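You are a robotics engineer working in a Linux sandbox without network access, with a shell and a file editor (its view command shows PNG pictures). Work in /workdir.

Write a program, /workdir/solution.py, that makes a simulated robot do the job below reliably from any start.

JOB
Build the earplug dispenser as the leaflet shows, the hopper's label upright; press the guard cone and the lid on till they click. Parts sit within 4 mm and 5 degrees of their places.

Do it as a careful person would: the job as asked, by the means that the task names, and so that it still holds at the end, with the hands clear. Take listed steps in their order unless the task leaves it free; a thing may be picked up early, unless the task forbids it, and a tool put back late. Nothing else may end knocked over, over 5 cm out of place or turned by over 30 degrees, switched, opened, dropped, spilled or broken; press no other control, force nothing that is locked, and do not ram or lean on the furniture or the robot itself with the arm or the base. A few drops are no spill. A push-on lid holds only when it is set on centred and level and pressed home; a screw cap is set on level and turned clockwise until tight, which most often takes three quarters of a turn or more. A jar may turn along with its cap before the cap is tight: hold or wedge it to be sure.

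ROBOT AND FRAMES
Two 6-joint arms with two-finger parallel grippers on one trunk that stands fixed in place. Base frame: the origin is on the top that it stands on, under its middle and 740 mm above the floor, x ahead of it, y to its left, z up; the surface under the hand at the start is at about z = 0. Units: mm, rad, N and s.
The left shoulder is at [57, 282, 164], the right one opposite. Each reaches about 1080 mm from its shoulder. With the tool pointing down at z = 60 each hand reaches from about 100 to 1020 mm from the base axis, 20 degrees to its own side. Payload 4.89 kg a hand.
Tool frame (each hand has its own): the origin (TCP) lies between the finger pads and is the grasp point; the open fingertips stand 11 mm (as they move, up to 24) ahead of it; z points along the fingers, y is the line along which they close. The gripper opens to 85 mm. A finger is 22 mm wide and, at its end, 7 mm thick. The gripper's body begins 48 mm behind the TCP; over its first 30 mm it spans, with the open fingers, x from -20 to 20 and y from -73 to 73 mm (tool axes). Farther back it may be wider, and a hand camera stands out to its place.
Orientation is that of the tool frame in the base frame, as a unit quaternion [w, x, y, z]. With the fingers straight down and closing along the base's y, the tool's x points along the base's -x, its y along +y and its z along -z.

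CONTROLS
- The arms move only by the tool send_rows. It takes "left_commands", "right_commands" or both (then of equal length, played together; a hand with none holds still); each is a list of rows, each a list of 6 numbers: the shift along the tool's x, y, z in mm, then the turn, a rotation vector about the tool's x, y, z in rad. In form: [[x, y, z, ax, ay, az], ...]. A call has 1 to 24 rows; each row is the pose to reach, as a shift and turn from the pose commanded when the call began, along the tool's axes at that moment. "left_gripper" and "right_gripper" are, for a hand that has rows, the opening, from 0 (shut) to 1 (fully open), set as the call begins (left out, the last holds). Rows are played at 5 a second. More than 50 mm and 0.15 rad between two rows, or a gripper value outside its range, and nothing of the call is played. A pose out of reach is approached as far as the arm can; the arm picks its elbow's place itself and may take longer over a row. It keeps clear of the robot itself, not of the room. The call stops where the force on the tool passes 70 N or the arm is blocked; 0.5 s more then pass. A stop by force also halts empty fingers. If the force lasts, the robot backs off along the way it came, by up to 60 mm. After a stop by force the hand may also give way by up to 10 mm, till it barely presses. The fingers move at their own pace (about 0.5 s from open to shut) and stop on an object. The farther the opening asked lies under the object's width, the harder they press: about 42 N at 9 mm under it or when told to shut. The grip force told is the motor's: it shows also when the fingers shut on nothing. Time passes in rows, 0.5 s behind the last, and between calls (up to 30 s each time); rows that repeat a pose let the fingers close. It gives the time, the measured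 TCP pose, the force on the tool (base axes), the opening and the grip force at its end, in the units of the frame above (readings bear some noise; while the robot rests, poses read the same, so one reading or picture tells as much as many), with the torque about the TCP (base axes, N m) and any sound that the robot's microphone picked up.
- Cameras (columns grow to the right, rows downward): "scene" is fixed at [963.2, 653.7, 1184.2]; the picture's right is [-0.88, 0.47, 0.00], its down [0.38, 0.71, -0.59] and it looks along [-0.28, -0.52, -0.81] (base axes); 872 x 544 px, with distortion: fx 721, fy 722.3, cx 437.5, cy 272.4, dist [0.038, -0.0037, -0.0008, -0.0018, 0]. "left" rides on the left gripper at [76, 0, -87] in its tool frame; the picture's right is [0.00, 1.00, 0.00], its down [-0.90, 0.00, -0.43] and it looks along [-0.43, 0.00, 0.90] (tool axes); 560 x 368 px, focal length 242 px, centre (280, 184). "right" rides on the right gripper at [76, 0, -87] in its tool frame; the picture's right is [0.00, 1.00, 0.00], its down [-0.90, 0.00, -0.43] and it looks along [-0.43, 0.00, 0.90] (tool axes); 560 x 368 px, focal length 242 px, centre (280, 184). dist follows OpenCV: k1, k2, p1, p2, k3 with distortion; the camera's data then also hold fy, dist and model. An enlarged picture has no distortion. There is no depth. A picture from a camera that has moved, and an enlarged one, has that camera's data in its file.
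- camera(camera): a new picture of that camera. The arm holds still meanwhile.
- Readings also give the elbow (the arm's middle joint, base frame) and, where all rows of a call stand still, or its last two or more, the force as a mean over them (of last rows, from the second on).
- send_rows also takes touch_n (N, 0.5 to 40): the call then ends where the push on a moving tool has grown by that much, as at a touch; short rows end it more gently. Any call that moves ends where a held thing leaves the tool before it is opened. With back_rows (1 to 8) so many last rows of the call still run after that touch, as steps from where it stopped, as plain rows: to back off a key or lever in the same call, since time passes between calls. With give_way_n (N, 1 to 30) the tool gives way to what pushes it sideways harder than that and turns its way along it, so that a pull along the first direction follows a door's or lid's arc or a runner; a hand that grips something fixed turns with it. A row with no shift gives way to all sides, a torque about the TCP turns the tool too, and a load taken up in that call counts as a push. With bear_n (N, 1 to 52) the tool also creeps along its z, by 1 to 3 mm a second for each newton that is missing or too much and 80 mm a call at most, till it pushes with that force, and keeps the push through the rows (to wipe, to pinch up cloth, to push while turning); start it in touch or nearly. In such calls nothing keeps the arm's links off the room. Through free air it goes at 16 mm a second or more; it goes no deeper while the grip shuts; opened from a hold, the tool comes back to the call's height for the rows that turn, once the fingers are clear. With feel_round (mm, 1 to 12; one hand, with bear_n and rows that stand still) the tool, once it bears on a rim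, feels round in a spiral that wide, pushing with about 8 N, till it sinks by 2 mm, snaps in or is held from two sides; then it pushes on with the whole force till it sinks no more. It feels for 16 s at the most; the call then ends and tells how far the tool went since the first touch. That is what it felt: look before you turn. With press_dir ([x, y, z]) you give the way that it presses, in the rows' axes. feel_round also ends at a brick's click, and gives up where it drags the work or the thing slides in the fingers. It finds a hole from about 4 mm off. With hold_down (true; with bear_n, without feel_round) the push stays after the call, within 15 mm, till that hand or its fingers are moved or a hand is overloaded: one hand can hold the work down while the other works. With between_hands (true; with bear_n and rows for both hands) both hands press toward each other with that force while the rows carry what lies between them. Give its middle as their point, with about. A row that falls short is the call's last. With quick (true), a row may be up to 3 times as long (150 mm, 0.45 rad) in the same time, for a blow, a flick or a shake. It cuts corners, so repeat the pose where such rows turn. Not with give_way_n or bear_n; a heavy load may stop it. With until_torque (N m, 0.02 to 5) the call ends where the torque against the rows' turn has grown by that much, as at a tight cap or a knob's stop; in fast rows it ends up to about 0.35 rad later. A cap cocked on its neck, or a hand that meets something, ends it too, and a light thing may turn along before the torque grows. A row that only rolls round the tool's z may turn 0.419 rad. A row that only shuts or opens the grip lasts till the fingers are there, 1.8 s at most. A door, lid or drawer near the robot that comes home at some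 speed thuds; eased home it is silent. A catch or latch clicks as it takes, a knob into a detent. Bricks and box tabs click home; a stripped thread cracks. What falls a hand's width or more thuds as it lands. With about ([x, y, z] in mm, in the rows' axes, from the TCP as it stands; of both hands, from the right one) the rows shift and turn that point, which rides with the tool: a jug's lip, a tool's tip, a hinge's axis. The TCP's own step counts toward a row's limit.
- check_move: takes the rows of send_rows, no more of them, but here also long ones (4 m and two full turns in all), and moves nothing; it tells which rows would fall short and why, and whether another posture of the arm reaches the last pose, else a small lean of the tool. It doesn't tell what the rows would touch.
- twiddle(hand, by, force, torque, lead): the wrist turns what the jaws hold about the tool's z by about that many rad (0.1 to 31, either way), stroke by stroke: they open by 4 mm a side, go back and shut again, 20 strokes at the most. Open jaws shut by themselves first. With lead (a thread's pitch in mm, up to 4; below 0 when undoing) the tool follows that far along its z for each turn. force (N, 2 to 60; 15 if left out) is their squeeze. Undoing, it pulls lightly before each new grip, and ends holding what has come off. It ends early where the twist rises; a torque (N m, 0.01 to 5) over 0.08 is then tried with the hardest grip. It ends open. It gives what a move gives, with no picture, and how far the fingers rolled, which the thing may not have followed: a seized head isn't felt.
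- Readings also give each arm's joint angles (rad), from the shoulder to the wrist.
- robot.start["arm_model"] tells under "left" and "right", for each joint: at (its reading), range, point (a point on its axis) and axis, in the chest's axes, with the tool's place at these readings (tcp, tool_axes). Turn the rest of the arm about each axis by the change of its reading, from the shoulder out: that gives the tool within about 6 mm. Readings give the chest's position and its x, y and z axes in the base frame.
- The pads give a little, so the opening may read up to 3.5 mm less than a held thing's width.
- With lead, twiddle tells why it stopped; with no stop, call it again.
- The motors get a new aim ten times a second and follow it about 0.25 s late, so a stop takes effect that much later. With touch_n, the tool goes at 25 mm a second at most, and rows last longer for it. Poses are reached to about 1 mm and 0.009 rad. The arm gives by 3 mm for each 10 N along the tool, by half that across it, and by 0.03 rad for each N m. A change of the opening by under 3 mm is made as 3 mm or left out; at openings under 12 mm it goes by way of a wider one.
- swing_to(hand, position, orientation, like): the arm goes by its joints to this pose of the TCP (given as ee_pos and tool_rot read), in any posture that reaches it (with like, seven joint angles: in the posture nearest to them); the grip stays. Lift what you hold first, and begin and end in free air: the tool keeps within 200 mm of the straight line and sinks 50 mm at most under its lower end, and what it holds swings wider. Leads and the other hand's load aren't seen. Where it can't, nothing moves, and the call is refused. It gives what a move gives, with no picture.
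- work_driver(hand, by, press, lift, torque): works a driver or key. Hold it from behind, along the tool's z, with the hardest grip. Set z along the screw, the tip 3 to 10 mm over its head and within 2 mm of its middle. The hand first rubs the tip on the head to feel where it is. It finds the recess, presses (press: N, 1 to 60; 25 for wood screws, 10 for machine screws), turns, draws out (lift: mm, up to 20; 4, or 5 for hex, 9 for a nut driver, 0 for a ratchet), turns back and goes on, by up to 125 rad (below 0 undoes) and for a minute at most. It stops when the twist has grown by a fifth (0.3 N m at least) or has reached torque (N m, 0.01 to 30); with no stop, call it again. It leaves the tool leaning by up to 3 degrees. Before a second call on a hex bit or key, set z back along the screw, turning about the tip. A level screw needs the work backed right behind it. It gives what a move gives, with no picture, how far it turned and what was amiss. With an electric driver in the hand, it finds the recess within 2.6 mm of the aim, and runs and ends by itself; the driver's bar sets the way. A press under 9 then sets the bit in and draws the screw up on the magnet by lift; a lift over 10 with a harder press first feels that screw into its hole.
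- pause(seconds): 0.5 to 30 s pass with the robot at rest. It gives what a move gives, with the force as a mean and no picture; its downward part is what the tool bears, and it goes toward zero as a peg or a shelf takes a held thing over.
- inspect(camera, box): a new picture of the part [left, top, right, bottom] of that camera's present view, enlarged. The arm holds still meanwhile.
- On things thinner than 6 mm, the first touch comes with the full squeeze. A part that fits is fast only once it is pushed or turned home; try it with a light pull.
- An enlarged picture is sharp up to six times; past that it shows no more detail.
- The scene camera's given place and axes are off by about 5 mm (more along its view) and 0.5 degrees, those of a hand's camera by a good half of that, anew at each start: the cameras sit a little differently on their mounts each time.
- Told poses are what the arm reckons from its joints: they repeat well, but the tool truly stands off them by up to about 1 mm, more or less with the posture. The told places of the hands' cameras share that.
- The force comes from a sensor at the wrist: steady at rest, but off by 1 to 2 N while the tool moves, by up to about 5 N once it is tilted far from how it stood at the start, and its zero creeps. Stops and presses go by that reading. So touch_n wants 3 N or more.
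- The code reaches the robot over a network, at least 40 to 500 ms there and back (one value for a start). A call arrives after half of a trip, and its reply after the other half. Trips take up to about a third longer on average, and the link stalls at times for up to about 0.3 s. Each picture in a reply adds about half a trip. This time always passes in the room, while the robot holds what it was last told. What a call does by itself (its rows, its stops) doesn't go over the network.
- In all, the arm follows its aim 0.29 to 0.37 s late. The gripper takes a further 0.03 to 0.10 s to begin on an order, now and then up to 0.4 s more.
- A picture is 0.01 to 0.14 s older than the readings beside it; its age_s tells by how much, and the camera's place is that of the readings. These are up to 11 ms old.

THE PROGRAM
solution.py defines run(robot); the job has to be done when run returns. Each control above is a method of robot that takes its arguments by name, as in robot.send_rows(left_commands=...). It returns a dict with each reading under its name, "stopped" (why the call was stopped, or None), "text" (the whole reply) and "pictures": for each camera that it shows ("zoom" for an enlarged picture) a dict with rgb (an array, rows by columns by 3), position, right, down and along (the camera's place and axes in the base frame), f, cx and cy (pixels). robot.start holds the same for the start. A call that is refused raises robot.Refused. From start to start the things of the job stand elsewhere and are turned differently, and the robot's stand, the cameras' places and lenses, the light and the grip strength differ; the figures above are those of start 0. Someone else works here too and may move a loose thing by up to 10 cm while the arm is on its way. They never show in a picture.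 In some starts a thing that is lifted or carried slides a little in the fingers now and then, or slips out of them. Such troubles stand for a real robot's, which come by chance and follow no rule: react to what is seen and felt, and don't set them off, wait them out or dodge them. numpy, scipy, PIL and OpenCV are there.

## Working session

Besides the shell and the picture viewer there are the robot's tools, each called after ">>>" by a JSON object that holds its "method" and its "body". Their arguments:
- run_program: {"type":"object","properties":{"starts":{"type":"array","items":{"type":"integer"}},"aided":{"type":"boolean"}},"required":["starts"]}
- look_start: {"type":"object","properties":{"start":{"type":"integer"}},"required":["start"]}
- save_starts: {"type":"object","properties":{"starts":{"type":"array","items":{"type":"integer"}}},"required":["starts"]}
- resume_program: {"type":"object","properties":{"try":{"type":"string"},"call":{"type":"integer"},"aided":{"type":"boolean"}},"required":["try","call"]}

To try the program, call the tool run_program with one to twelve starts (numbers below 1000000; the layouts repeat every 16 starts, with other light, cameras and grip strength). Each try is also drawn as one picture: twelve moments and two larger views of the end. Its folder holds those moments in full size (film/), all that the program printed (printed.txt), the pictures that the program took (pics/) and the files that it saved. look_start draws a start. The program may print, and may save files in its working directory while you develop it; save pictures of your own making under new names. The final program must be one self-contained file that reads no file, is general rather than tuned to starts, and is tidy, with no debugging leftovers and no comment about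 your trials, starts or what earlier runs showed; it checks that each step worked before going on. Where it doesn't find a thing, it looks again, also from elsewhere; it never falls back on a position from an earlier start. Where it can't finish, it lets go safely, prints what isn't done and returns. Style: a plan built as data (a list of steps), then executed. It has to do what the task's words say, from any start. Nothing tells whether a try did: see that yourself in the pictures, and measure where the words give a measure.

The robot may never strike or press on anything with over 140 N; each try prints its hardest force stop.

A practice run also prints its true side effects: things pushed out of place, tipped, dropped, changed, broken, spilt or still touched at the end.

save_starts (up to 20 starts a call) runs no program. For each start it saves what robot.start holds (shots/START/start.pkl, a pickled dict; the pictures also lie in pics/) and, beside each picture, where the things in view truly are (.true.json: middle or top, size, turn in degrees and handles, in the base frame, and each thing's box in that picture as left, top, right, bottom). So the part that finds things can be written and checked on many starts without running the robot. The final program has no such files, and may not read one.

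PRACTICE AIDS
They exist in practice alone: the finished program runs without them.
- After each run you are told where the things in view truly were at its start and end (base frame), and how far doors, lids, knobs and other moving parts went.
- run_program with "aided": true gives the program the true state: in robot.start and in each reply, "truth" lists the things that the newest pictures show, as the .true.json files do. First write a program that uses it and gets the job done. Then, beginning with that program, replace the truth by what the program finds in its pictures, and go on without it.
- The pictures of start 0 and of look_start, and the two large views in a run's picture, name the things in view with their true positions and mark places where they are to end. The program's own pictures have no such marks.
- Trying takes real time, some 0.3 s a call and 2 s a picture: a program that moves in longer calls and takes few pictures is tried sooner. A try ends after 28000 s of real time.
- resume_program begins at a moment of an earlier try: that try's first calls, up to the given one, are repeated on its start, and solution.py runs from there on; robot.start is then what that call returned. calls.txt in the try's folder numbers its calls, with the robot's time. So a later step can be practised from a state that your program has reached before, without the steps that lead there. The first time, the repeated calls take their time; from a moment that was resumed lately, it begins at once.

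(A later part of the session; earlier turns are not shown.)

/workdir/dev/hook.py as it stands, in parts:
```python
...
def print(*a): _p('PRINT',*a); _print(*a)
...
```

View /workdir/view/s118_legs.png

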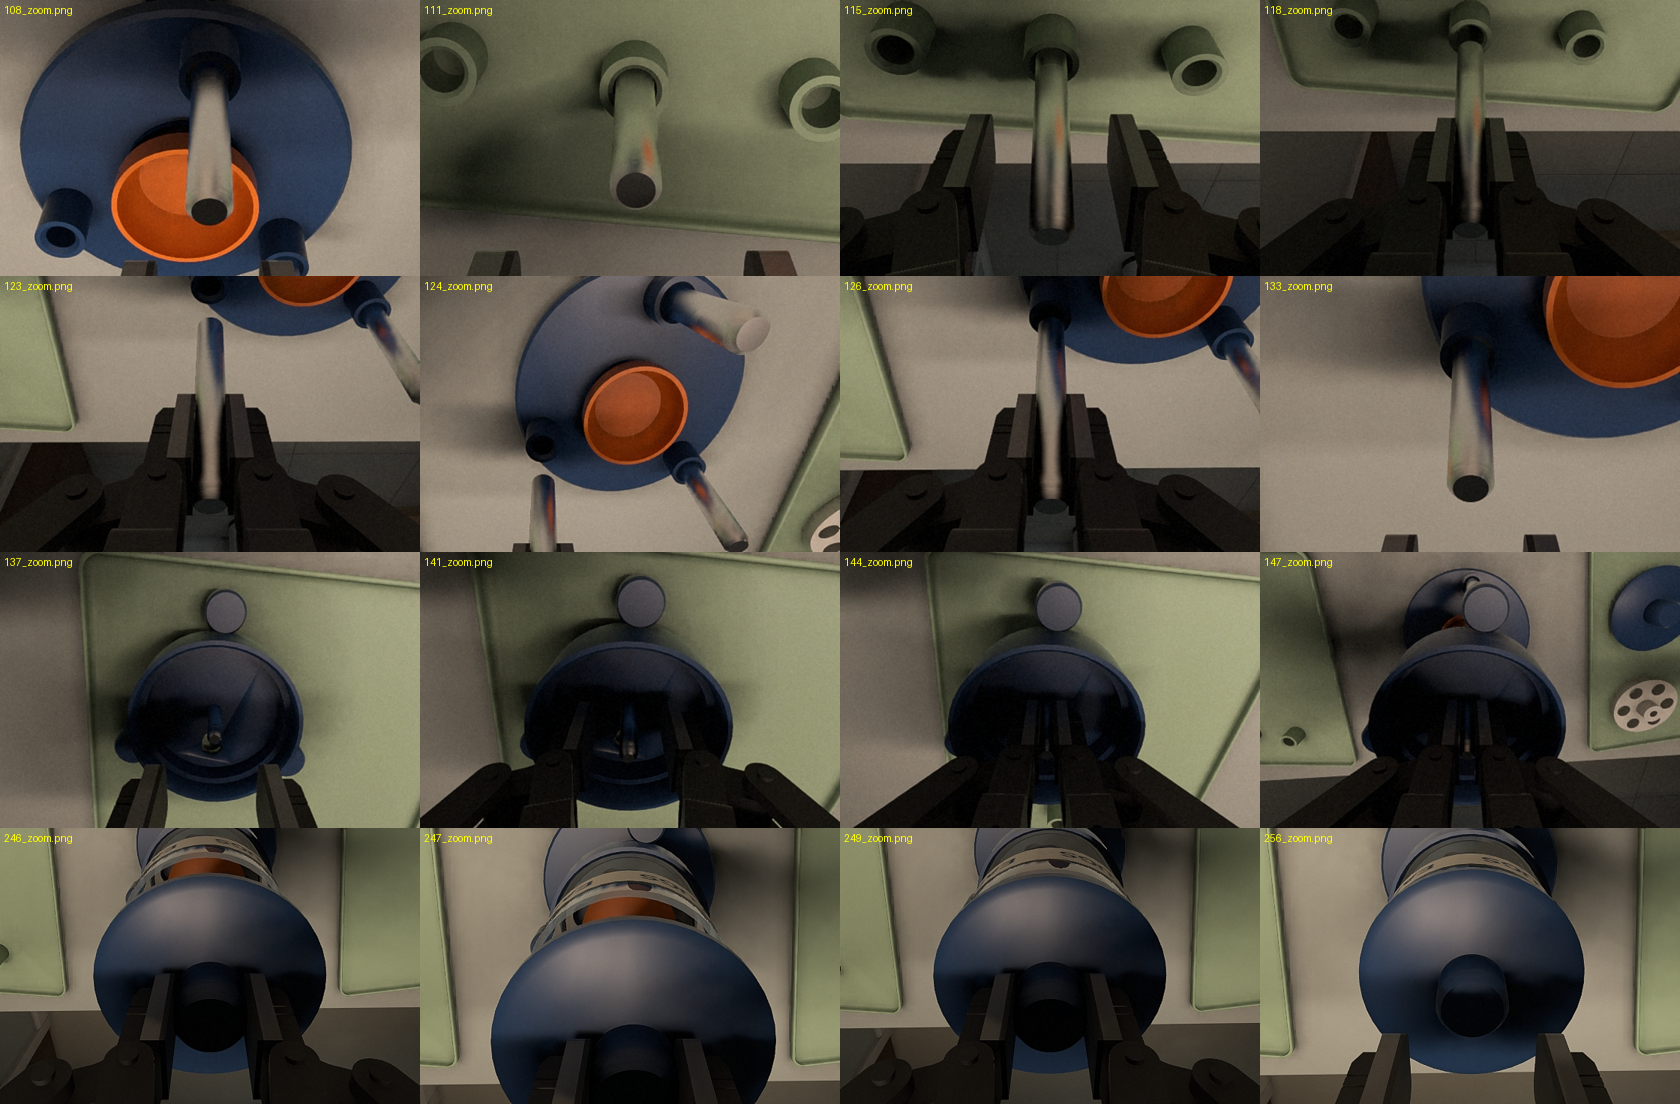

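```bash
cd /workdir && sed -n 620,1184p solution.py
```

```text
            share = np.clip(np.max(np.ptp(pixels, axis=0) / size), 0.2, 1.0)
            corner = np.clip((pixels.min(axis=0) + pixels.max(axis=0) - share * size) / 2,
                             0, (1 - share) * size)
            box = [int(v) for v in (*corner, *(corner + share * size))]
            picture = self.call("inspect", camera=self.side, box=box)["pictures"]["zoom"]
        return View(picture, self.tool @ self.mount, self.tool, self.opening)


def hull(shape, place, margin):
    """Points round a shape, to frame it in a picture."""
    points = [(body.at[0] + x, body.at[1] + y, z + rise)
              for body in shape.bodies for radius, z, _ in body.outline
              for x, y in spaced(radius + margin, 8) for rise in (-margin / 2, margin / 2)]
    return apply(place, points)


# ------------------------------------------------------------------------------------- plan

@dataclass
class Grip:
    height: float           # of the fingertips over the part's origin
    width: float
    offset: float = 0.0     # from the part's axis, along the line of closing
    lean: float = 0.0       # of the hand toward its camera, to keep the upper arm high

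    @property
    def opening(self):
        return self.width + 26

    def frame(self, turn):
        """The tool's pose in the part's frame."""
        tcp = (0, self.offset, self.height + fingertip(self.width))
        return upright((0, 0, 0), turn) @ tool_at(tcp) @ pose(turn=(0, -self.lean, 0))


@dataclass
class Step:
    """One part to put on another."""
    shape: Shape
    base: Shape
    seat: tuple             # where the part's origin goes, in the base's frame
    depth: float            # how far the two slide into each other
    slack: float            # how high over its seat the part may seem to be when it is home
    grip: Grip
    clicks: bool = False


PLAN = [
    Step(DISH, FOOT, (0, 0, 14.2), 3, 1.8, Grip(10, 58)),
    *[Step(LEG, FOOT, (*socket, 14.2), 22, 4, Grip(50, 12, lean=0.26)) for socket in SOCKETS],
    Step(HOUSING, FOOT, (0, 0, 88.2), 16, 3, Grip(24, 8)),
    Step(WHEEL, HOUSING, (0, 0, 16.3), 39, 3, Grip(15, 22)),
    Step(CONE, HOUSING, (0, 0, 44.3), 11, 5, Grip(13.5, 18), clicks=True),
    Step(HOPPER, HOUSING, (0, 0, 29.8), 14, 3, Grip(65, 4.2, 40)),
    Step(LID, HOPPER, (0, 0, 88), 7, 4, Grip(15, 26), clicks=True),
]


# -------------------------------------------------------------------------------------- job

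TRAY_FLOOR = 4.0
HEADROOM = 22.0                 # kept over things while travelling
GLIMPSED, SEEN = 0.25, 0.35     # the scores that make a guess and a sighting
OFF_SEAT, ASKEW = 2.5, 0.05     # a part that is farther off its seat is put in anew
ATTEMPTS = 5
CLICK, SLIP = "snap", "left the"    # in the robot's words
LOOKOUTS = [(490, 0, 300), (490, -290, 300), (490, 290, 300),
            (580, -150, 260), (580, 150, 260), (600, -290, 300), (600, 290, 300)]
MEETING = (570, 0, 360)         # where one hand passes a leg to the other
CROSSWISE = pose((-19.5, 0, 16), (0, np.pi / 2, 0))     # the tool on a lying leg, in its frame
TURNS = np.arange(-np.pi, np.pi, np.pi / 18)


class Mishap(Exception):
    """Something went wrong that another attempt may put right."""


class Stuck(Exception):
    """The job cannot go on."""


@dataclass(eq=False)
class Part:
    shape: Shape
    place: np.ndarray = None
    built: bool = False
    fell_from: float = 0.0  # after a fall, the height under which it must be

    @property
    def top(self):
        return self.place[2, 3] + self.shape.height


@dataclass
class Load:
    """A part in the fingers."""
    arm: Arm
    part: Part
    hold: np.ndarray        # the part's pose in the tool's frame
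    width: float
    source: np.ndarray      # where it was taken from


def crowding(tool, opening, parts):
    """How far the hand and its camera's line of sight intrude on the room round these parts."""
    sight_line = np.linspace((76, 0, -87), (20, 0, 10), 20)
    blocks = (*gripper_blocks(opening), CAMERA)
    points = apply(tool, np.vstack([sight_line, *(block.points() for block in blocks)]))
    gaps = [points[:, 2] - TRAY_FLOOR]
    for part in parts:
        local = apply(inv(part.place), points)
        for body in part.shape.bodies:
            radius, top, _ = np.max(body.outline, axis=0)
            gaps.append(np.maximum(norm(local[:, :2] - body.at, axis=1) - radius,
                                   abs(local[:, 2] - top / 2) - top / 2))
    return np.square(np.clip(8 - np.array(gaps), 0, None)).sum()


def levelled(place, limit=0.035):
    """A pose without its lean, if that is no more than a picture's error."""
    return upright(place[:3, 3], yaw_of(place)) if tilt_of(place) < limit else place


def lies(place):
    return abs(place[2, 2]) < 0.4


class Job:
    def __init__(self, robot):
        self.left, self.right = self.arms = Arm(robot, "left"), Arm(robot, "right")
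        self.foot = Part(FOOT, built=True)
        self.parts = [self.foot, *(Part(step.shape) for step in PLAN)]
        self.load = None

    def around(self, part):
        return [p for p in self.parts if p is not part and p.place is not None]

    def cover(self, part):
        """What may hide a part, as shapes with their poses."""
        return [(p.shape, p.place) for p in self.around(part) if apart(p.place, part.place) < 170]

    def arm_for(self, point):
        middle = 0 if self.foot.place is None else self.foot.place[1, 3] / 2
        return self.left if point[1] > middle else self.right

    def other(self, arm):
        return self.right if arm is self.left else self.left

    def load_of(self, arm):
        return self.load if self.load and self.load.arm is arm else None

    # ---- moving

    def move(self, arm, target, **options):
        """A straight move that keeps track of the held part; returns whether it touched."""
        start = arm.position
        stopped = arm.move(target, **options)
        self.feel_grip(arm)
        if stopped and "touch_n" not in options:
            back = start - arm.position
            arm.move(pose(back * 40 / max(40, norm(back))) @ arm.tool)
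            raise Mishap(f"the {arm.side} arm met something")
        return bool(stopped)

    def feel_grip(self, arm):
        """Follow the held part with the hand, and notice if it is gone."""
        load = self.load_of(arm)
        if load:
            part = load.part
            part.place = arm.tool @ load.hold
            if arm.opening < load.width - 2.5 or SLIP in (arm.reading["stopped"] or ""):
                part.fell_from, self.load = part.top + 15, None
                below = raised(footing(part.place), TRAY_FLOOR)
                part.place = load.source if apart(below, load.source) < 15 else below
                arm.grip(load.width + 10)
                raise Mishap("it slipped out of the fingers")

    def highest(self, places, but):
        """The height of the things near some places."""
        return max([30.0, *(p.top for p in self.around(but) if
                            norm(places - p.place[:2, 3], axis=1).min() < p.shape.radius + 130)])

    def clear_level(self, arm, start, goal):
        """The TCP's height at which the hand and its load pass over everything near a way."""
        load = self.load_of(arm)
        top = self.highest(np.linspace(start[:2], goal[:2], 12), load and load.part)
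        tallest = TRAY_FLOOR + HOPPER.height
        unseen = [tallest if p.place is None else p.fell_from for p in self.parts]
        return max(top, *unseen) + HEADROOM + max(25.0, inv(load.hold)[2, 3] if load else 0)

    def cross(self, arm, target, opening=None):
        """Go up, across and down to a pose; only empty fingers take the opening."""
        opening = None if self.load_of(arm) else opening
        level = self.clear_level(arm, arm.position, target[:3, 3])
        if apart(arm.tool, target) < 6:
            level = min(level, max(arm.position[2], target[2, 3]))
        if level > arm.position[2] + 1:
            self.move(arm, raised(arm.tool, level - arm.position[2]), rest=0)
        above = max(0.0, level - target[2, 3])
        self.move(arm, raised(target, above), opening=opening, rest=3 if above < 1 else 0)
        if above >= 1 and self.move(arm, target, step=5, touch_n=8, rest=3):
            self.move(arm, raised(arm.tool, 20))
            raise Mishap("the hand met something on its way down")

    def park(self, arm):
        place = (490, 300 * arm.sign, 300)
        if norm(arm.position - place) > 10:
            self.cross(arm, tool_at(place), FULL_OPENING)

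    def travel(self, arm, target, opening=None):
        """Cross to a pose, with the other arm out of the way."""
        self.park(self.other(arm))
        self.cross(arm, target, opening)

    def roomiest(self, tools, opening, part):
        """Of some tool poses, the one that leaves most room and turns the wrist least."""
        return min((tool for tool in tools if abs(tool_yaw(tool)) < 1.5),
                   key=lambda t: crowding(t, opening, self.around(part)) + 30 * tool_yaw(t) ** 2)

    # ---- looking

    def put(self, part, place):
        """Note a part's pose; what is built moves as one."""
        if part.built and part.place is not None:
            shift = footing(place) @ inv(footing(part.place))
            for other in self.parts:
                if other.built:
                    other.place = shift @ other.place
        else:
            part.place = place

    def sight(self, arm, part, reach, rises=(0,), least=SEEN):
        """Measure a part near where it is believed to be; returns whether it is there."""
        view, cover = arm.look(hull(part.shape, part.place, reach + 5)), self.cover(part)
        if part.fell_from:
            self.blot_others(part, view)
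        freedom = STANDING if part.built or part.shape is LEG else LEANING
        score, place = track(part.shape, part.place, view, freedom, cover, reach, rises)
        if part.shape is LEG:
            rack = raised(footing(part.place), TRAY_FLOOR)
            racked, rack = track(RACKED_LEG, rack, view, STANDING, cover, reach)
            if min(racked, view.score(RACK, rack, [(LEG, rack)])) > SEEN:
                score, place = track(LEG, rack, view, STANDING, [(RACK, rack)], 1)
        if part.shape is HOPPER and not part.built:
            if view.score(HOPPER, place @ HOPPER.overturned, cover) > max(score + 0.05, SEEN):
                raise Stuck("the hopper stands with its label upside down")
        if score > least:
            self.put(part, place)
        return score > least

    def blot_others(self, part, view):
        """Keep the other parts in a picture from being taken for this one."""
        for other in self.around(part):
            cover = [(s, place) for s, place in self.cover(other) if place is not part.place]
            if not other.built:
                score, place = track(other.shape, other.place, view, STANDING, cover, 8)
                if score > SEEN:
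                    view.blot(other.shape, place, cover)
            elif not part.built:
                view.blot(other.shape, other.place, cover)

    def spot(self, part, view):
        """Where a wide picture suggests that a part is, likeliest first."""
        self.blot_others(part, view)
        level, yaw = (0 if part.built else TRAY_FLOOR), 0
        if part.built and part.place is not None:
            level, yaw = part.place[2, 3], yaw_of(part.place)
        below = upright((*view.tool[:2, 3], 0), yaw)
        cover = [(self.load.part.shape, self.load.part.place)] if self.load else []
        found = candidates(part.shape, view, [raised(below, level)], 200, cover, 5)
        if part.shape is LEG:
            others = [(p.shape, p.place) for p in self.around(part)]
            found.append(lying_leg(view, view.tool[:3, 3], 160, others))
            if not part.fell_from:
                found += candidates(RACKED_LEG, view, [raised(below, level)], 200, cover, 5)
        elif part.fell_from:
            levels = np.arange(2, self.highest(below[None, :2, 3], part) + 10, 8)
            found += candidates(part.shape, view, [raised(below, z) for z in levels], 80,
                                count=6, leaning=True)
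        twins = [p.place for p in self.around(part) if p.shape is part.shape]
        return [place for score, place in sorted(found, key=lambda pair: -pair[0])
                if score > GLIMPSED and in_workplace(place[:3, 3])
                and all(apart(place, twin) > 10 for twin in twins)]

    def guesses(self, part):
        """Places where a part may be, from ever more points of view."""
        lookouts = list(LOOKOUTS)
        if part.place is not None:
            x, y = part.place[:2, 3]
            lookouts.sort(key=lambda lookout: np.hypot(lookout[0] - x, lookout[1] - y))
            lookouts.insert(0, (max(x, 470), y, self.highest(np.array([(x, y)]), part) + 140))
            yield part.place
        for lookout in lookouts:
            arm = self.load.arm if self.load else self.arm_for(lookout)
            level = max(lookout[2], self.clear_level(arm, lookout, lookout))
            self.travel(arm, tool_at((*lookout[:2], level)), FULL_OPENING)
            yield from self.spot(part, arm.look())[:2]
        raise Stuck(f"the {part.shape.name} cannot be found or reached")

    def survey(self):
        """Note where the loose parts stand, sharing out what is seen among them."""
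        loose, found = self.parts[1:], []
        for arm in self.arms:
            self.park(arm)
            view, middle = arm.look(), upright((540, arm.position[1], TRAY_FLOOR))
            for shape in dict.fromkeys(part.shape for part in loose):
                found += [(score, place, shape) for score, place in
                          candidates(RACKED_LEG if shape is LEG else shape, view, [middle], 200)]
        spots, offers = [], {}
        for score, place, shape in sorted(found, key=lambda offer: -offer[0]):
            near = [k for k, spot in enumerate(spots) if apart(spot, place) < 25]
            if score > GLIMPSED:
                offers.setdefault((shape, (near or [len(spots)])[0]), (score, place))
                spots += [] if near else [place]
        table = [[offers.get((part.shape, k), (0, None)) for k in range(len(spots))]
                 for part in loose]
        scores = np.array([[score for score, _ in row] for row in table])
        for row, column in zip(*linear_sum_assignment(scores, maximize=True)):
            loose[row].place = table[row][column][1]

    def calibrate(self, arm):
        """Learn how a hand's camera sits on its mount, from three views of the bare foot."""
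        for guess in self.guesses(self.foot):
            views = []
            for yaw, height in ((0, 200), (1.3, 140), (-1.3, 140)):
                self.travel(arm, tool_at((*guess[:2, 3], height), yaw), FULL_OPENING)
                view = arm.look(hull(FOOT, guess, 14))
                score, seen = track(FOOT, guess, view, LEANING, (), 12, np.linspace(-5, 5, 5))
                if score < SEEN:
                    break
                views.append((view, seen))
            else:
                mount, foot = calibrate(arm.mount, views, footing(guess))
                if min(view.score(FOOT, foot) for view, _ in views) > SEEN:
                    arm.mount, self.foot.place = mount, footing(foot)
                    return

    # ---- handling

    def best_grip(self, step, part):
        """The tool's pose in a part's frame that leaves most room."""
        place = levelled(part.place)
        tools = [place @ step.grip.frame(turn - yaw_of(place)) for turn in TURNS]
        return inv(place) @ self.roomiest(tools, step.grip.opening, part)

    def grip_standing(self, arm, step, part):
        """Grip a part from above; returns whether it was there."""
        tool = part.place @ self.best_grip(step, part)
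        level = max(self.clear_level(arm, tool[:3, 3], tool[:3, 3]), part.top + 65)
        self.travel(arm, tool_at((*tool[:2, 3], level), tool_yaw(tool)), step.grip.opening)
        rises, least = (range(-12, 13, 4), GLIMPSED) if part.fell_from else ((-4, 0), SEEN)
        if not self.sight(arm, part, 10, rises, least):
            return False
        grip = self.best_grip(step, part)
        tool = levelled(part.place) @ grip
        self.move(arm, raised(tool, arm.position[2] - tool[2, 3]), rest=0)
        if (self.move(arm, tool, step=5, touch_n=6, rest=3)
                or not (self.sight(arm, part, 4, least=GLIMPSED) or part.fell_from)):
            self.move(arm, raised(arm.tool, 30))
            return False
        tool = levelled(part.place) @ grip
        if norm(tool[:3, 3] - arm.position) > 1.0:
            self.move(arm, tool)
        return self.close_on(arm, step.grip)

    def grip_lying(self, arm, step, part):
        """Grip a lying leg by one of its ends; returns whether that worked."""
        middle = apply(part.place, LEG.middle)
        level = self.clear_level(arm, middle, middle)
        lookout = tool_at((middle[0] + 30, middle[1], level))
        self.travel(arm, lookout, step.grip.opening)
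        view = arm.look(hull(LEG, part.place, 60))
        score, place = lying_leg(view, middle, 30, self.cover(part))
        ends = [place, place @ LEG.overturned] if score > GLIMPSED else []
        for end in sorted(ends, key=lambda end: abs(tool_yaw(end @ CROSSWISE))):
            tool = end @ CROSSWISE
            if crowding(raised(tool, 12), 0, self.around(part)):
                continue
            self.move(arm, raised(tool, level - tool[2, 3]), opening=step.grip.width + 14)
            if not self.move(arm, raised(tool, 20), step=5, touch_n=6):
                self.move(arm, raised(tool, -5), step=1.5, touch_n=4)
                self.move(arm, raised(arm.tool, 2))
                if self.close_on(arm, step.grip):
                    part.place = raised(end, arm.position[2] - tool[2, 3])
                    return True
            self.move(arm, raised(tool, level - tool[2, 3]), rest=0)
            self.move(arm, lookout)
        return False

    def close_on(self, arm, grip):
        """Shut the fingers; returns whether they hold a thing of the right width."""
        arm.grip(0)
        holds = max(1, grip.width - 3.5) < arm.opening < grip.width + 2
        if not holds:
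            arm.grip(grip.opening)
        return holds

    def pick_up(self, step, part):
        """Find a part, grip it and lift it."""
        for guess in self.guesses(part):
            part.place, arm = guess, self.arm_for(guess[:3, 3])
            if (self.grip_lying if lies(guess) else self.grip_standing)(arm, step, part):
                break
        place, part.fell_from = levelled(part.place), 0.0
        self.load = Load(arm, part, inv(arm.tool) @ place, arm.opening, place)
        self.move(arm, raised(arm.tool, 30), step=10, rest=3)

    def hand_over(self, grip):
        """Turn a leg that is held crosswise upright, and pass it to the other hand."""
        load, giver, taker = self.load, self.load.arm, self.other(self.load.arm)
        place = upright(MEETING)
        self.travel(giver, tool_at(MEETING))
        self.carry(upright(MEETING, -giver.sign * np.pi / 4))
        tool = place @ grip.frame(0)
        self.move(taker, raised(tool, 80), opening=grip.opening + 20)
        if self.move(taker, tool, step=5, touch_n=6, rest=3) or not self.close_on(taker, grip):
            self.move(taker, raised(tool, 80))
            raise Mishap("the other hand did not get hold of it")
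        giver.grip(grip.opening)
        self.load = Load(taker, load.part, inv(taker.tool) @ place, taker.opening,
                         upright(load.source[:3, 3]))
        self.move(giver, giver.tool @ pose((0, 0, -100)))
        self.park(giver)

    def check_hold(self):
        """Measure the part in the fingers; returns how far its origin has moved there."""
        arm, part = self.load.arm, self.load.part
        hulls = [hull(part.shape, raised(part.place, rise), 12) for rise in (0, -10)]
        view = arm.look(np.vstack(hulls))
        score, place = track_held(part.shape, self.load.hold, view)
        if score < GLIMPSED:
            arm.rest()
            self.feel_grip(arm)
            return np.inf
        moved = norm(place[:3, 3] - part.place[:3, 3])
        part.place, self.load.hold = place, inv(arm.tool) @ place
        return moved

    def carry(self, place, **options):
        """Move the held part straight to a pose; returns whether it touched."""
        return self.move(self.load.arm, place @ inv(self.load.hold), **options)

    def line_up(self, step, base):
        """Bring the held part to just over its place; returns its pose when seated."""
        load, fold = self.load, step.shape.fold
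        turns = 2 * np.pi * np.arange(fold) / fold if fold else TURNS
        for guess in self.guesses(base):
            self.put(base, guess)
            tools = [base.place @ upright(step.seat, turn) @ inv(load.hold) for turn in turns]
            tool = self.roomiest(tools, step.grip.width + 10, load.part)
            seat = inv(base.place) @ tool @ load.hold
            self.travel(load.arm, raised(tool, step.depth + 35))
            self.check_hold()
            if self.sight(load.arm, base, 6):
                break
        goal = base.place @ seat
        for _ in range(4):
            self.carry(raised(goal, step.depth + 6), step=8, rest=3)
            if self.check_hold() < 1.0:
                break
        return goal

    def is_home(self, step, goal):
        return abs(self.load.part.place[2, 3] - goal[2, 3]) < step.slack

    def insert(self, step, base):
        """Lower the held part into its seat, and press it home if it clicks; returns its pose."""
        arm = self.load.arm
        for attempt in range(ATTEMPTS):
            goal = self.line_up(step, base)
            touched = self.carry(raised(goal, -7), step=1.5, touch_n=8)
            if attempt and touched and not self.is_home(step, goal):
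                down = (-arm.tool[2, :3]).tolist()
                arm.send(np.zeros((4, 6)), bear_n=10, feel_round=4, press_dir=down)
                self.feel_grip(arm)
            if self.is_home(step, goal) and (not step.clicks or self.press(arm)):
                return goal
            self.move(arm, raised(arm.tool, step.depth + 20), step=10)
        raise Stuck(f"the {step.shape.name} does not go home")

    def press(self, arm):
        """Push ever harder till there is a click; returns whether there was one."""
        for force in (30, 40, 50):
            if not self.has_clicked():
                arm.send(np.zeros((8, 6)), bear_n=force)
                self.feel_grip(arm)
        return self.has_clicked()

    def has_clicked(self):
        return any(CLICK in arm.heard for arm in self.arms)

    def let_go(self):
        """Open gently and rise clear; returns the arm."""
        load, self.load = self.load, None
        for play in (4, 11):
            load.arm.grip(load.width + play)
        self.move(load.arm, raised(load.arm.tool, 30), step=10, rest=0)
        self.move(load.arm, raised(load.arm.tool, 30), rest=3)
        return load.arm

    def check_seat(self, arm, step, part, goal):
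        """Look whether a part that was let go sits where it should."""
        view = arm.look(hull(part.shape, goal, 12))
        score, part.place = track(part.shape, goal, view, LEANING, self.cover(part))
        error = inv(goal) @ part.place
        shift = apply(error, part.shape.middle) - part.shape.middle
        angle = norm(rotvec(error)) if part.shape.fold else tilt_of(error)
        seated = norm(shift[:2]) < OFF_SEAT and shift[2] < step.slack and angle < ASKEW
        if score < GLIMPSED or not (seated or step.clicks):
            raise Mishap("it did not stay in its seat")
        part.place, part.built = goal, True

    def carry_out(self, step, part):
        """Do one step of the plan, anew after a mishap."""
        base = next(p for p in self.parts if p.shape is step.base)
        self.left.heard = self.right.heard = ""
        for _ in range(ATTEMPTS):
            try:
                if not self.load:
                    self.pick_up(step, part)
                if lies(self.load.hold):
                    self.hand_over(step.grip)
                self.check_hold()
                goal = self.insert(step, base)
                self.check_seat(self.let_go(), step, part, goal)
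                return
            except Mishap as mishap:
                print(f"The {step.shape.name}: {mishap}.")
                seat = base.place @ pose(step.seat)
                if part.fell_from and apart(seat, part.place) < 15:
                    part.place = upright(seat[:3, 3], yaw_of(part.place))
        raise Stuck(f"the {step.shape.name} could not be put in")

    def build(self):
        self.survey()
        for arm in self.arms:
            self.calibrate(arm)
        for step, part in zip(PLAN, self.parts[1:]):
            self.carry_out(step, part)

    def put_back(self):
        """Lower a part that is still held onto the place it came from, and let go."""
        if self.load:
            arm, tool = self.load.arm, self.load.source @ inv(self.load.hold)
            level = self.clear_level(arm, arm.position, tool[:3, 3])
            self.travel(arm, raised(tool, level - tool[2, 3]))
            self.move(arm, raised(tool, -7), step=3, touch_n=6)
            self.let_go()

    def withdraw(self):
        for arm in sorted(self.arms, key=lambda arm: arm.position[2]):
            self.park(arm)


def run(robot):
    job = Job(robot)
    for stage, failure in ((job.build, "The build is not finished"),
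                           (job.put_back, "A part is not put back"),
                           (job.withdraw, "The hands are not clear")):
        try:
            stage()
        except (Stuck, Mishap, robot.Refused) as trouble:
            print(f"{failure}: {trouble}.")
    missing = ", ".join(part.shape.name for part in job.parts if not part.built)
    print(f"Not put in: {missing}." if missing else "The dispenser is built.")
```

```bash
cd /workdir && for f in dev/leaf.py dev/ly4.py dev/clear4.py dev/mk.sh dev/sum.sh; do echo "=== $f"; cat $f; done; ls -la dev/*.py | head -60; ls src
```

```text
=== dev/leaf.py
import json,glob,numpy as np,cv2
from PIL import Image
yaw=np.radians(87); u=np.array([np.cos(yaw),np.sin(yaw),0]); fw=np.array([np.sin(yaw),-np.cos(yaw),0])
c=np.array([189,-82,133.]); a=np.arctan2(265,190); v=np.cos(a)*fw-np.sin(a)*np.array([0,0,1.])
k=7; W,H=440*k,340*k
X,Y=np.meshgrid((np.arange(W)-W/2)/k,(np.arange(H)-H/2)/k)
P=(c+X[...,None]*u+Y[...,None]*v).astype('f4'); out=np.zeros((H,W,3),'u1')
for f in sorted(glob.glob('runs/002_start0/pics/0*zoom.json'))[1:]:
    j=json.load(open(f)); im=np.asarray(Image.open(f[:-4]+'png').convert('RGB')); d=P-np.array(j['position'],'f4')
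    z=d@np.array(j['along'],'f4'); x=d@np.array(j['right'],'f4')/z*j['f']+j['cx']; y=d@np.array(j['down'],'f4')/z*j['f']+j['cy']
    ok=(x>2)&(y>2)&(x<im.shape[1]-3)&(y<im.shape[0]-3); r=cv2.remap(im,x.astype('f4'),y.astype('f4'),cv2.INTER_CUBIC); out[ok]=r[ok]
out=(255*(out/255.)**.6).astype('u1')
Image.fromarray(out).save('view/leafr.png'); Image.fromarray(out[300:1800,0:1700]).save('view/a.png')
=== dev/ly4.py
import sys; sys.argv=['x']
exec(open('dev/ly2.py').read())
import time; tr=[]; fl=[]; err=[]
for n,i,pic,d,truth in data():
    view=View(pic,d['camera'],d['tool'],d['opening']); t0=time.time()
    s,p=lying_leg(view,view.tool[:3,3],160,known(truth)); m=apply(p,LEG.middle)
    T=[t for t in truth if t['name'].endswith(' leg') and t['tilt']>15 and t['centre'][2]>0]
    near=[t for t in T if norm(np.array(t['centre'][:2])-m[:2])<25]
    if near: tr.append(round(float(s),2)); err.append(int(norm(np.array(near[0]['centre'][:2])-m[:2])))
    else:
        fl.append(s); T=[t['centre'] for t in T if norm(np.array(t['centre'][:2])-view.tool[:2,3],np.inf)<170]
        if s>.3 or T: print(n,i,round(s,2),m.round(),T)
print(tr,err,np.percentile(fl,[50,90,100]),time.time()-t0)
=== dev/clear4.py
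exec(open('dev/clear2.py').read().split("print(ik2")[0])
LF=[(195,-71,80),(216,-62,80),(213,-100,80),(200,-30,83)]
for p in [(490,0,300),(490,-290,300),(580,-150,260),(560,-420,260),(500,-420,300),(460,-430,280),(440,-420,260),(600,-300,300),(620,-200,300),(590,0,340),(613,-438,180),(613,-438,240),(613,-438,300)]:
    print(p,[round(cl('right',p,zd(0,0),lf)) for lf in LF])
print('giver',[[round(cl('right',(x-14,-14,z+16),zd(90,45),lf)) for lf in LF] for x,z in((660,240),(590,340),(560,380))])
print('taker',[[round(cl('right',(x,0,z+74),zd(15,0),lf)) for lf in LF] for x,z in((660,240),(590,340),(560,380))])
=== dev/mk.sh
#!/bin/bash
cd /workdir; python3 - "$@" <<'P'
import glob,sys
s='\n\n'.join(open(f).read().rstrip('\n')+'\n' for f in sorted(glob.glob('src/*.py')))
if 'final' not in sys.argv: s+='\n_DROP='+(sys.argv[1] if len(sys.argv)>1 else 'None')+'\n'+open('dev/hook.py').read()
open('solution.py','w').write(s); compile(s,'s','exec')
P
cd /tmp && python3 -c "import runpy; runpy.run_path('/workdir/solution.py')['run']" && echo loads; python3 -m pyflakes /workdir/solution.py 2>/dev/null | head
=== dev/sum.sh
#!/bin/bash
# summary of the traces of a run
for d in /workdir/runs/$1_start*; do echo "## $(basename $d)"; grep -E "PRINT|~ true|!|end, cpu|Traceback" $d/trace.txt | grep -v "heard: snap" | grep -v "is built" | cut -c1-170; 
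awk '/ v[0-9]+ / && !/cands/ {for(i=5;i<=8;i++) if ($i ~ /^-?0\.[0-9][0-9]$/) { if ($i<0.42) print "LOW " substr($0,1,150); break}}' $d/trace.txt; done
-rw-r--r-- 1 agent agent 1980 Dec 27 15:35 dev/base.py
-rw-r--r-- 1 agent agent 2322 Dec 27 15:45 dev/clear.py
-rw-r--r-- 1 agent agent 1639 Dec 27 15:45 dev/clear2.py
-rw-r--r-- 1 agent agent  911 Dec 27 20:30 dev/clear3.py
-rw-r--r-- 1 agent agent  614 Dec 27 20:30 dev/clear4.py
-rw-r--r-- 1 agent agent 9132 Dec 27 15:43 dev/geo.py
-rw-r--r-- 1 agent agent  556 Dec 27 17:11 dev/held.py
-rw-r--r-- 1 agent agent 8194 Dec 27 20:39 dev/hook.py
-rw-r--r-- 1 agent agent  993 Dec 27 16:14 dev/leaf.py
-rw-r--r-- 1 agent agent 2944 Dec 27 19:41 dev/ly.py
-rw-r--r-- 1 agent agent 2349 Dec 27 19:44 dev/ly2.py
-rw-r--r-- 1 agent agent 2898 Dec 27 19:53 dev/ly3.py
-rw-r--r-- 1 agent agent  775 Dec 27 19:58 dev/ly4.py
-rw-r--r-- 1 agent agent 1398 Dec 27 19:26 dev/mc.py
-rw-r--r-- 1 agent agent 1198 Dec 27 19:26 dev/mc2.py
-rw-r--r-- 1 agent agent  627 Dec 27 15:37 dev/mont.py
-rw-r--r-- 1 agent agent 2385 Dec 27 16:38 dev/rep.py
-rw-r--r-- 1 agent agent 1491 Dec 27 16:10 dev/t1.py
-rw-r--r-- 1 agent agent 1051 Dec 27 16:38 dev/t2.py
-rw-r--r-- 1 agent agent 2142 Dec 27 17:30 dev/t3.py
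-rw-r--r-- 1 agent agent  496 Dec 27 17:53 dev/t4.py
-rw-r--r-- 1 agent agent 1048 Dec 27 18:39 dev/t5.py
-rw-r--r-- 1 agent agent  339 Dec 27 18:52 dev/t6.py
-rw-r--r-- 1 agent agent  476 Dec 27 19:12 dev/t7.py
-rw-r--r-- 1 agent agent  421 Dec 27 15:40 dev/v1.py
-rw-r--r-- 1 agent agent  529 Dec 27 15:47 dev/v2.py
-rw-r--r-- 1 agent agent  761 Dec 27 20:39 dev/wall.py
1_head.py
2_shapes.py
3_vision.py
4_arm.py
5_job.py
```

```bash
cd /workdir && head -30 runs/035_start115/calls.txt; cat shots/3/pics/*scene*.true.json 2>/dev/null | python3 -c "
import json,sys
d=json.load(sys.stdin)
for t in (d if isinstance(d,list) else d.get('things',d)):
    print(t)
" | grep -i leaf
```

```text
1 2.9 s send_rows
2 3.0 s camera
3 16.8 s send_rows
4 16.8 s camera
5 31.2 s send_rows
6 31.3 s camera
7 41.4 s send_rows
8 45.5 s send_rows
9 45.5 s inspect
10 50.9 s send_rows
11 52.6 s send_rows
12 52.7 s inspect
13 59.9 s send_rows
14 59.9 s inspect
15 63.2 s send_rows
16 67.5 s send_rows
17 70.6 s send_rows
18 70.6 s inspect
19 76.7 s send_rows
20 76.8 s inspect
21 84.2 s send_rows
22 84.3 s inspect
23 87.8 s send_rows
24 92.1 s send_rows
25 92.2 s inspect
26 93.6 s send_rows
27 99.0 s send_rows
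28 99.1 s inspect
29 101.0 s send_rows
30 102.9 s send_rows
{'name': 'leaflet', 'centre': [195.0, -71.0, 133.0], 'size': [420.0, 193.0, 265.0], 'yaw': 80.0, 'tilt': 0, 'foot_top_z': [0.0, 265.0], 'box': [128, 0, 401, 271]}
```

```bash
cd /workdir && for f in dev/clear.py dev/clear2.py dev/clear3.py; do echo "=== $f"; cat $f; done; python3 - <<'E'
import pickle
s=pickle.load(open('shots/3/start.pkl','rb'))
import pprint; pprint.pprint(s['arm_model'])
E
python3 - <<'E'
import json,glob
for n in range(16):
    fs=glob.glob(f'/workdir/shots/{n}/pics/*.true.json')
    got=None; ft=None; legs=[]
    for f in fs:
        d=json.load(open(f)); d=d if isinstance(d,list) else d.get('things',d)
        for t in d:
            if t['name']=='leaflet': got=(t['centre'],t['yaw'])
            if t['name'].endswith('foot'): ft=t['centre']
    print(n,got,ft)
E
```

```text
=== dev/clear.py
import numpy as np, json, pickle
from scipy.spatial.transform import Rotation as Rot
def ik(h,p):
    s=1 if h=='right' else -1
    d=np.array([p[0]-60,s*p[1]+420]); L=np.hypot(*d); q1=np.arctan2(d[1],d[0])-np.arcsin(133/L)
    r=np.sqrt(L*L-133**2)-100; z=p[2]+242-164; D=np.hypot(r,z)
    q2=np.arctan2(r,z)-np.arccos((425**2+D*D-392**2)/(2*425*D))
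    u=np.array([np.cos(q1),np.sin(q1),0]); n=np.array([-np.sin(q1),np.cos(q1),0])
    a=np.array([60,-420,164])+138*n; b=a+425*(np.sin(q2)*u+[0,0,np.cos(q2)])
    a[1]*=s; b[1]*=s
    return q1,q2,a,b
def clear(h,p,lf):
    q1,q2,a,b=ik(h,p); y=np.radians(lf[2]); u=np.array([np.cos(y),np.sin(y),0]); n=np.array([np.sin(y),-np.cos(y),0])
    E=np.array([lf[0],lf[1],265])-38*n+np.linspace(-210,210,43)[:,None]*u
    A=a+np.linspace(0,1,44)[:,None]*(b-a)
    return np.linalg.norm(E[:,None]-A[None],axis=2).min()-55
print(ik('right',[522.6,-204,293.6])[:2], ik('left',[660.8,273.7,250.3])[:2])
for i in range(16):
    T=json.load(open(f'shots/{i}/pics/000_scene.true.json'))['things']; d={t['name']:t for t in T}
    if i==14: lf=(237,-30,97)
    elif 'leaflet' not in d: continue
    else: lf=(*d['leaflet']['centre'][:2],d['leaflet']['yaw'])
    f=np.array(d['dispenser foot']['centre'],float); l=np.array(d['dispenser leg']['centre'],float)
    print(i,lf,f[:2],'R dish',round(clear('right',[*f[:2],40],lf)),'R leg',round(clear('right',[f[0]+56,f[1],95],lf)),'R legpick',round(clear('right',[*l[:2],85],lf)),'R look',round(clear('right',[f[0]+60,f[1],200],lf)),'L wheel',round(clear('left',[*f[:2],130],lf)),'L look',round(clear('left',[f[0]+60,f[1],200],lf)),'Lpick',round(clear('left',[*d['metering wheel']['centre'][:2],35],lf)))
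print()
def worst(h,p,tilt):
    t=np.radians(tilt); s=1 if h=='right' else -1
    q=np.array([p[0]-242*np.sin(t),p[1],p[2]-242*(1-np.cos(t))])
    return min(clear(h,q,(187,s*cy,90+s*dy)) for cy in(-105,-70,-30) for dy in (-11,11))-2
for nm,p in (('leg',(652,-260,80)),('leg',(613,-438,80)),('leg',(634,-380,80)),('leg',(590,-173,80)),('dish',(567,-243,25)),('dishplace',(630,-90,40)),('legplace',(686,-90,90)),('housing',(630,-90,140)),('wheel',(620,-250,38)),('cone',(600,-350,38)),('hopper',(516,-306,100)),('look',(650,-300,200)),('look',(650,-300,300))):
    print(nm,p,[round(worst('right',p,t)) for t in (0,10,15,20,25,30,35)])
=== dev/clear2.py
import numpy as np, json
exec(open('dev/clear.py').read().split("print(ik")[0])
def ik2(h,p,zdir):
    s=1 if h=='right' else -1
    p=np.array(p,float)*[1,s,1]; zd=np.array(zdir)*[1,s,1]
    w=p-242*zd
    d=w[:2]-[60,-420]; L=np.hypot(*d); q1=np.arctan2(d[1],d[0])-np.arcsin(133/L)
    u=np.array([np.cos(q1),np.sin(q1),0]); n=np.array([-np.sin(q1),np.cos(q1),0])
    k=np.cross(zd,n); k/=np.linalg.norm(k); k*=np.sign(k@u)
    w1=w-100*k-[60,-420,164]; r=w1@u; z=w1[2]; D=np.hypot(r,z)
    q2=np.arctan2(r,z)-np.arccos((425**2+D*D-392**2)/(2*425*D))
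    a=np.array([60,-420,164])+138*n; b=a+425*(np.sin(q2)*u+[0,0,np.cos(q2)])
    a[1]*=s; b[1]*=s
    return q1,q2,a,b
def cl(h,p,zd,lf):
    q1,q2,a,b=ik2(h,p,zd); y=np.radians(lf[2]); u=np.array([np.cos(y),np.sin(y),0]); n=np.array([np.sin(y),-np.cos(y),0])
    E=np.array([lf[0],lf[1],265])-38*n+np.linspace(-210,210,43)[:,None]*u
    A=a+np.linspace(0,1,44)[:,None]*(b-a)
    return np.linalg.norm(E[:,None]-A[None],axis=2).min()-57
def zd(t,az): t,az=np.radians([t,az]); return [np.sin(t)*np.cos(az),np.sin(t)*np.sin(az),-np.cos(t)]
print(ik2('right',[480.3,-70.1,301.5],zd(60,180))[:2])
for nm,p,lf in (('3',(613,-438,80),(195,-71,80)),('3',(606,-318,80),(195,-71,80)),('3 dish',(521,-305,25),(195,-71,80)),('3 hous',(466,-411,50),(195,-71,80)),('1',(597,-468,80),(216,-62,80)),('1 place',(680,-88,90),(216,-62,80)),('6 wheel',(577,-286,35),(189,-37,81)),('6 cone',(520,-385,35),(189,-37,81))):
    print(nm,p,'vertical',round(cl('right',p,zd(0,0),lf)))
    for t in (15,30,45): print('   tilt',t,[(az,round(cl('right',p,zd(t,az),lf))) for az in (0,-30,-60,-90,-120,-180,90,45)])
=== dev/clear3.py
src=open('dev/clear2.py').read().split("print(ik2")[0]
exec(src)
L={3:((195,-71,80),(534,-94),[(613,-438),(606,-318)],(521,-305),(466,-411)),
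   1:((216,-62,80),(628,-88),[(597,-468),(619,-350)],(539,-317),(461,-404)),
   15:((200,-30,83),(630,-6),[(614,-331),(583,-215)],(496,-220),(465,-337)),
   7:((213,-100,80),(523,-30),[(594,-377),(617,-259)],(536,-226),(458,-313))}
for k,(lf,f,legs,dish,hous) in L.items():
    print('layout',k)
    poses=[('park',(490,-300,300)),('cal',(*f,140)),('dish',(*dish,38)),('dishput',(*f,48)),('leg',(*legs[0],78)),('leg',(*legs[1],78)),
      ('sock+x',(f[0]+50,f[1]+25,88)),('sock-y',(f[0],f[1]-56,88)),('sock-x',(f[0]-50,f[1]-25,88)),('hous',(*hous,52)),('housput',(*f,136))]
    for n,p in poses: print('  %-8s'%n,'vert %4d'%cl('right',p,zd(0,0),lf),' lean15 az',[(az,round(cl('right',p,zd(15,az),lf))) for az in (0,45,90,-45,180)],' left %.0f'%cl('left',p,zd(0,0),lf))
{'left': {'at': [0.23387, 0.08482, 0.0, 1.6907, 1.77657, 1.56957, 0.23457],
          'axis': [[0.0, 0.0, -1.0],
                   [0.2318, 0.9728, 0.0],
                   [0.0, 0.0, 0.0],
                   [0.2318, 0.9728, 0.0],
                   [-0.2318, -0.9728, 0.0],
                   [0.9728, -0.2318, 0.0012],
                   [-0.0009, 0.0014, 1.0]],
          'point': [[60.0, 420.0, 0.0],
                    [28.0, 285.8, 0.0],
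                    [28.0, 285.8, 0.0],
                    [93.4, 404.9, 423.5],
                    [466.8, 315.9, 343.9],
                    [437.3, 192.4, 343.9],
                    [534.7, 169.0, 244.0]],
          'range': [[-2.96706, 2.96706],
                    [-1.65806, 1.95477],
                    [0.0, 0.0],
                    [0.03491, 2.86234],
                    [-1.15192, 4.76475],
                    [-2.96706, 2.96706],
                    [-3.05433, 3.05433]],
          'slides': [False, False, False, False, False, False, False],
          'tcp': [534.8, 168.8, 101.9],
          'tool_axes': [[-1.0, -0.0007, -0.0009],
                        [-0.0007, 1.0, -0.0014],
                        [0.0009, -0.0014, -1.0]]},
 'right': {'at': [0.18134, -0.53372, 0.0, 2.11167, 1.57708, 1.57062, 0.18151],
           'axis': [[0.0, 0.0, 1.0],
                    [-0.1804, 0.9836, 0.0],
                    [0.0, 0.0, 0.0],
                    [-0.1804, 0.9836, 0.0],
                    [0.1804, -0.9836, 0.0],
                    [-0.9836, -0.1804, 0.0009],
                    [-0.001, 0.0, -1.0]],
           'point': [[60.0, -420.0, 0.0],
                     [35.1, -284.3, 0.0],
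                     [35.1, -284.3, 0.0],
                     [-153.9, -452.1, 365.9],
                     [231.6, -381.4, 363.1],
                     [208.7, -256.5, 363.1],
                     [307.0, -238.4, 263.0]],
           'range': [[-2.96706, 2.96706],
                     [-1.65806, 1.95477],
                     [0.0, 0.0],
                     [0.03491, 2.86234],
                     [-1.15192, 4.76475],
                     [-2.96706, 2.96706],
                     [-3.05433, 3.05433]],
           'slides': [False, False, False, False, False, False, False],
           'tcp': [306.9, -238.4, 121.0],
           'tool_axes': [[-1.0, 0.0001, 0.001],
                         [0.0001, 1.0, 0.0],
                         [-0.001, 0.0, -1.0]]}}
0 ([189.0, -82.0, 133.0], 87.0) [502.0, -23.0, 18.0]
1 ([216.0, -62.0, 133.0], 80.0) [628.0, -88.0, 18.0]
2 None [573.0, -3.0, 18.0]
3 ([195.0, -71.0, 133.0], 80.0) [534.0, -94.0, 18.0]
4 ([206.0, 94.0, 133.0], 95.0) [604.0, 29.0, 18.0]
5 ([219.0, 49.0, 133.0], 91.0) [505.0, -35.0, 18.0]
6 ([189.0, 37.0, 133.0], 99.0) [471.0, 70.0, 18.0]
7 ([213.0, -100.0, 133.0], 80.0) [523.0, -30.0, 18.0]
8 ([214.0, 47.0, 133.0], 97.0) [545.0, 8.0, 18.0]
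9 ([215.0, -15.0, 133.0], 98.0) [608.0, -22.0, 18.0]
10 ([224.0, -101.0, 133.0], 83.0) [595.0, -38.0, 18.0]
11 ([210.0, 22.0, 133.0], 91.0) [526.0, -32.0, 18.0]
12 ([230.0, -71.0, 133.0], 82.0) [505.0, 12.0, 18.0]
13 ([199.0, -21.0, 133.0], 79.0) [523.0, -95.0, 18.0]
14 None [513.0, -45.0, 18.0]
15 None [630.0, -6.0, 18.0]
```

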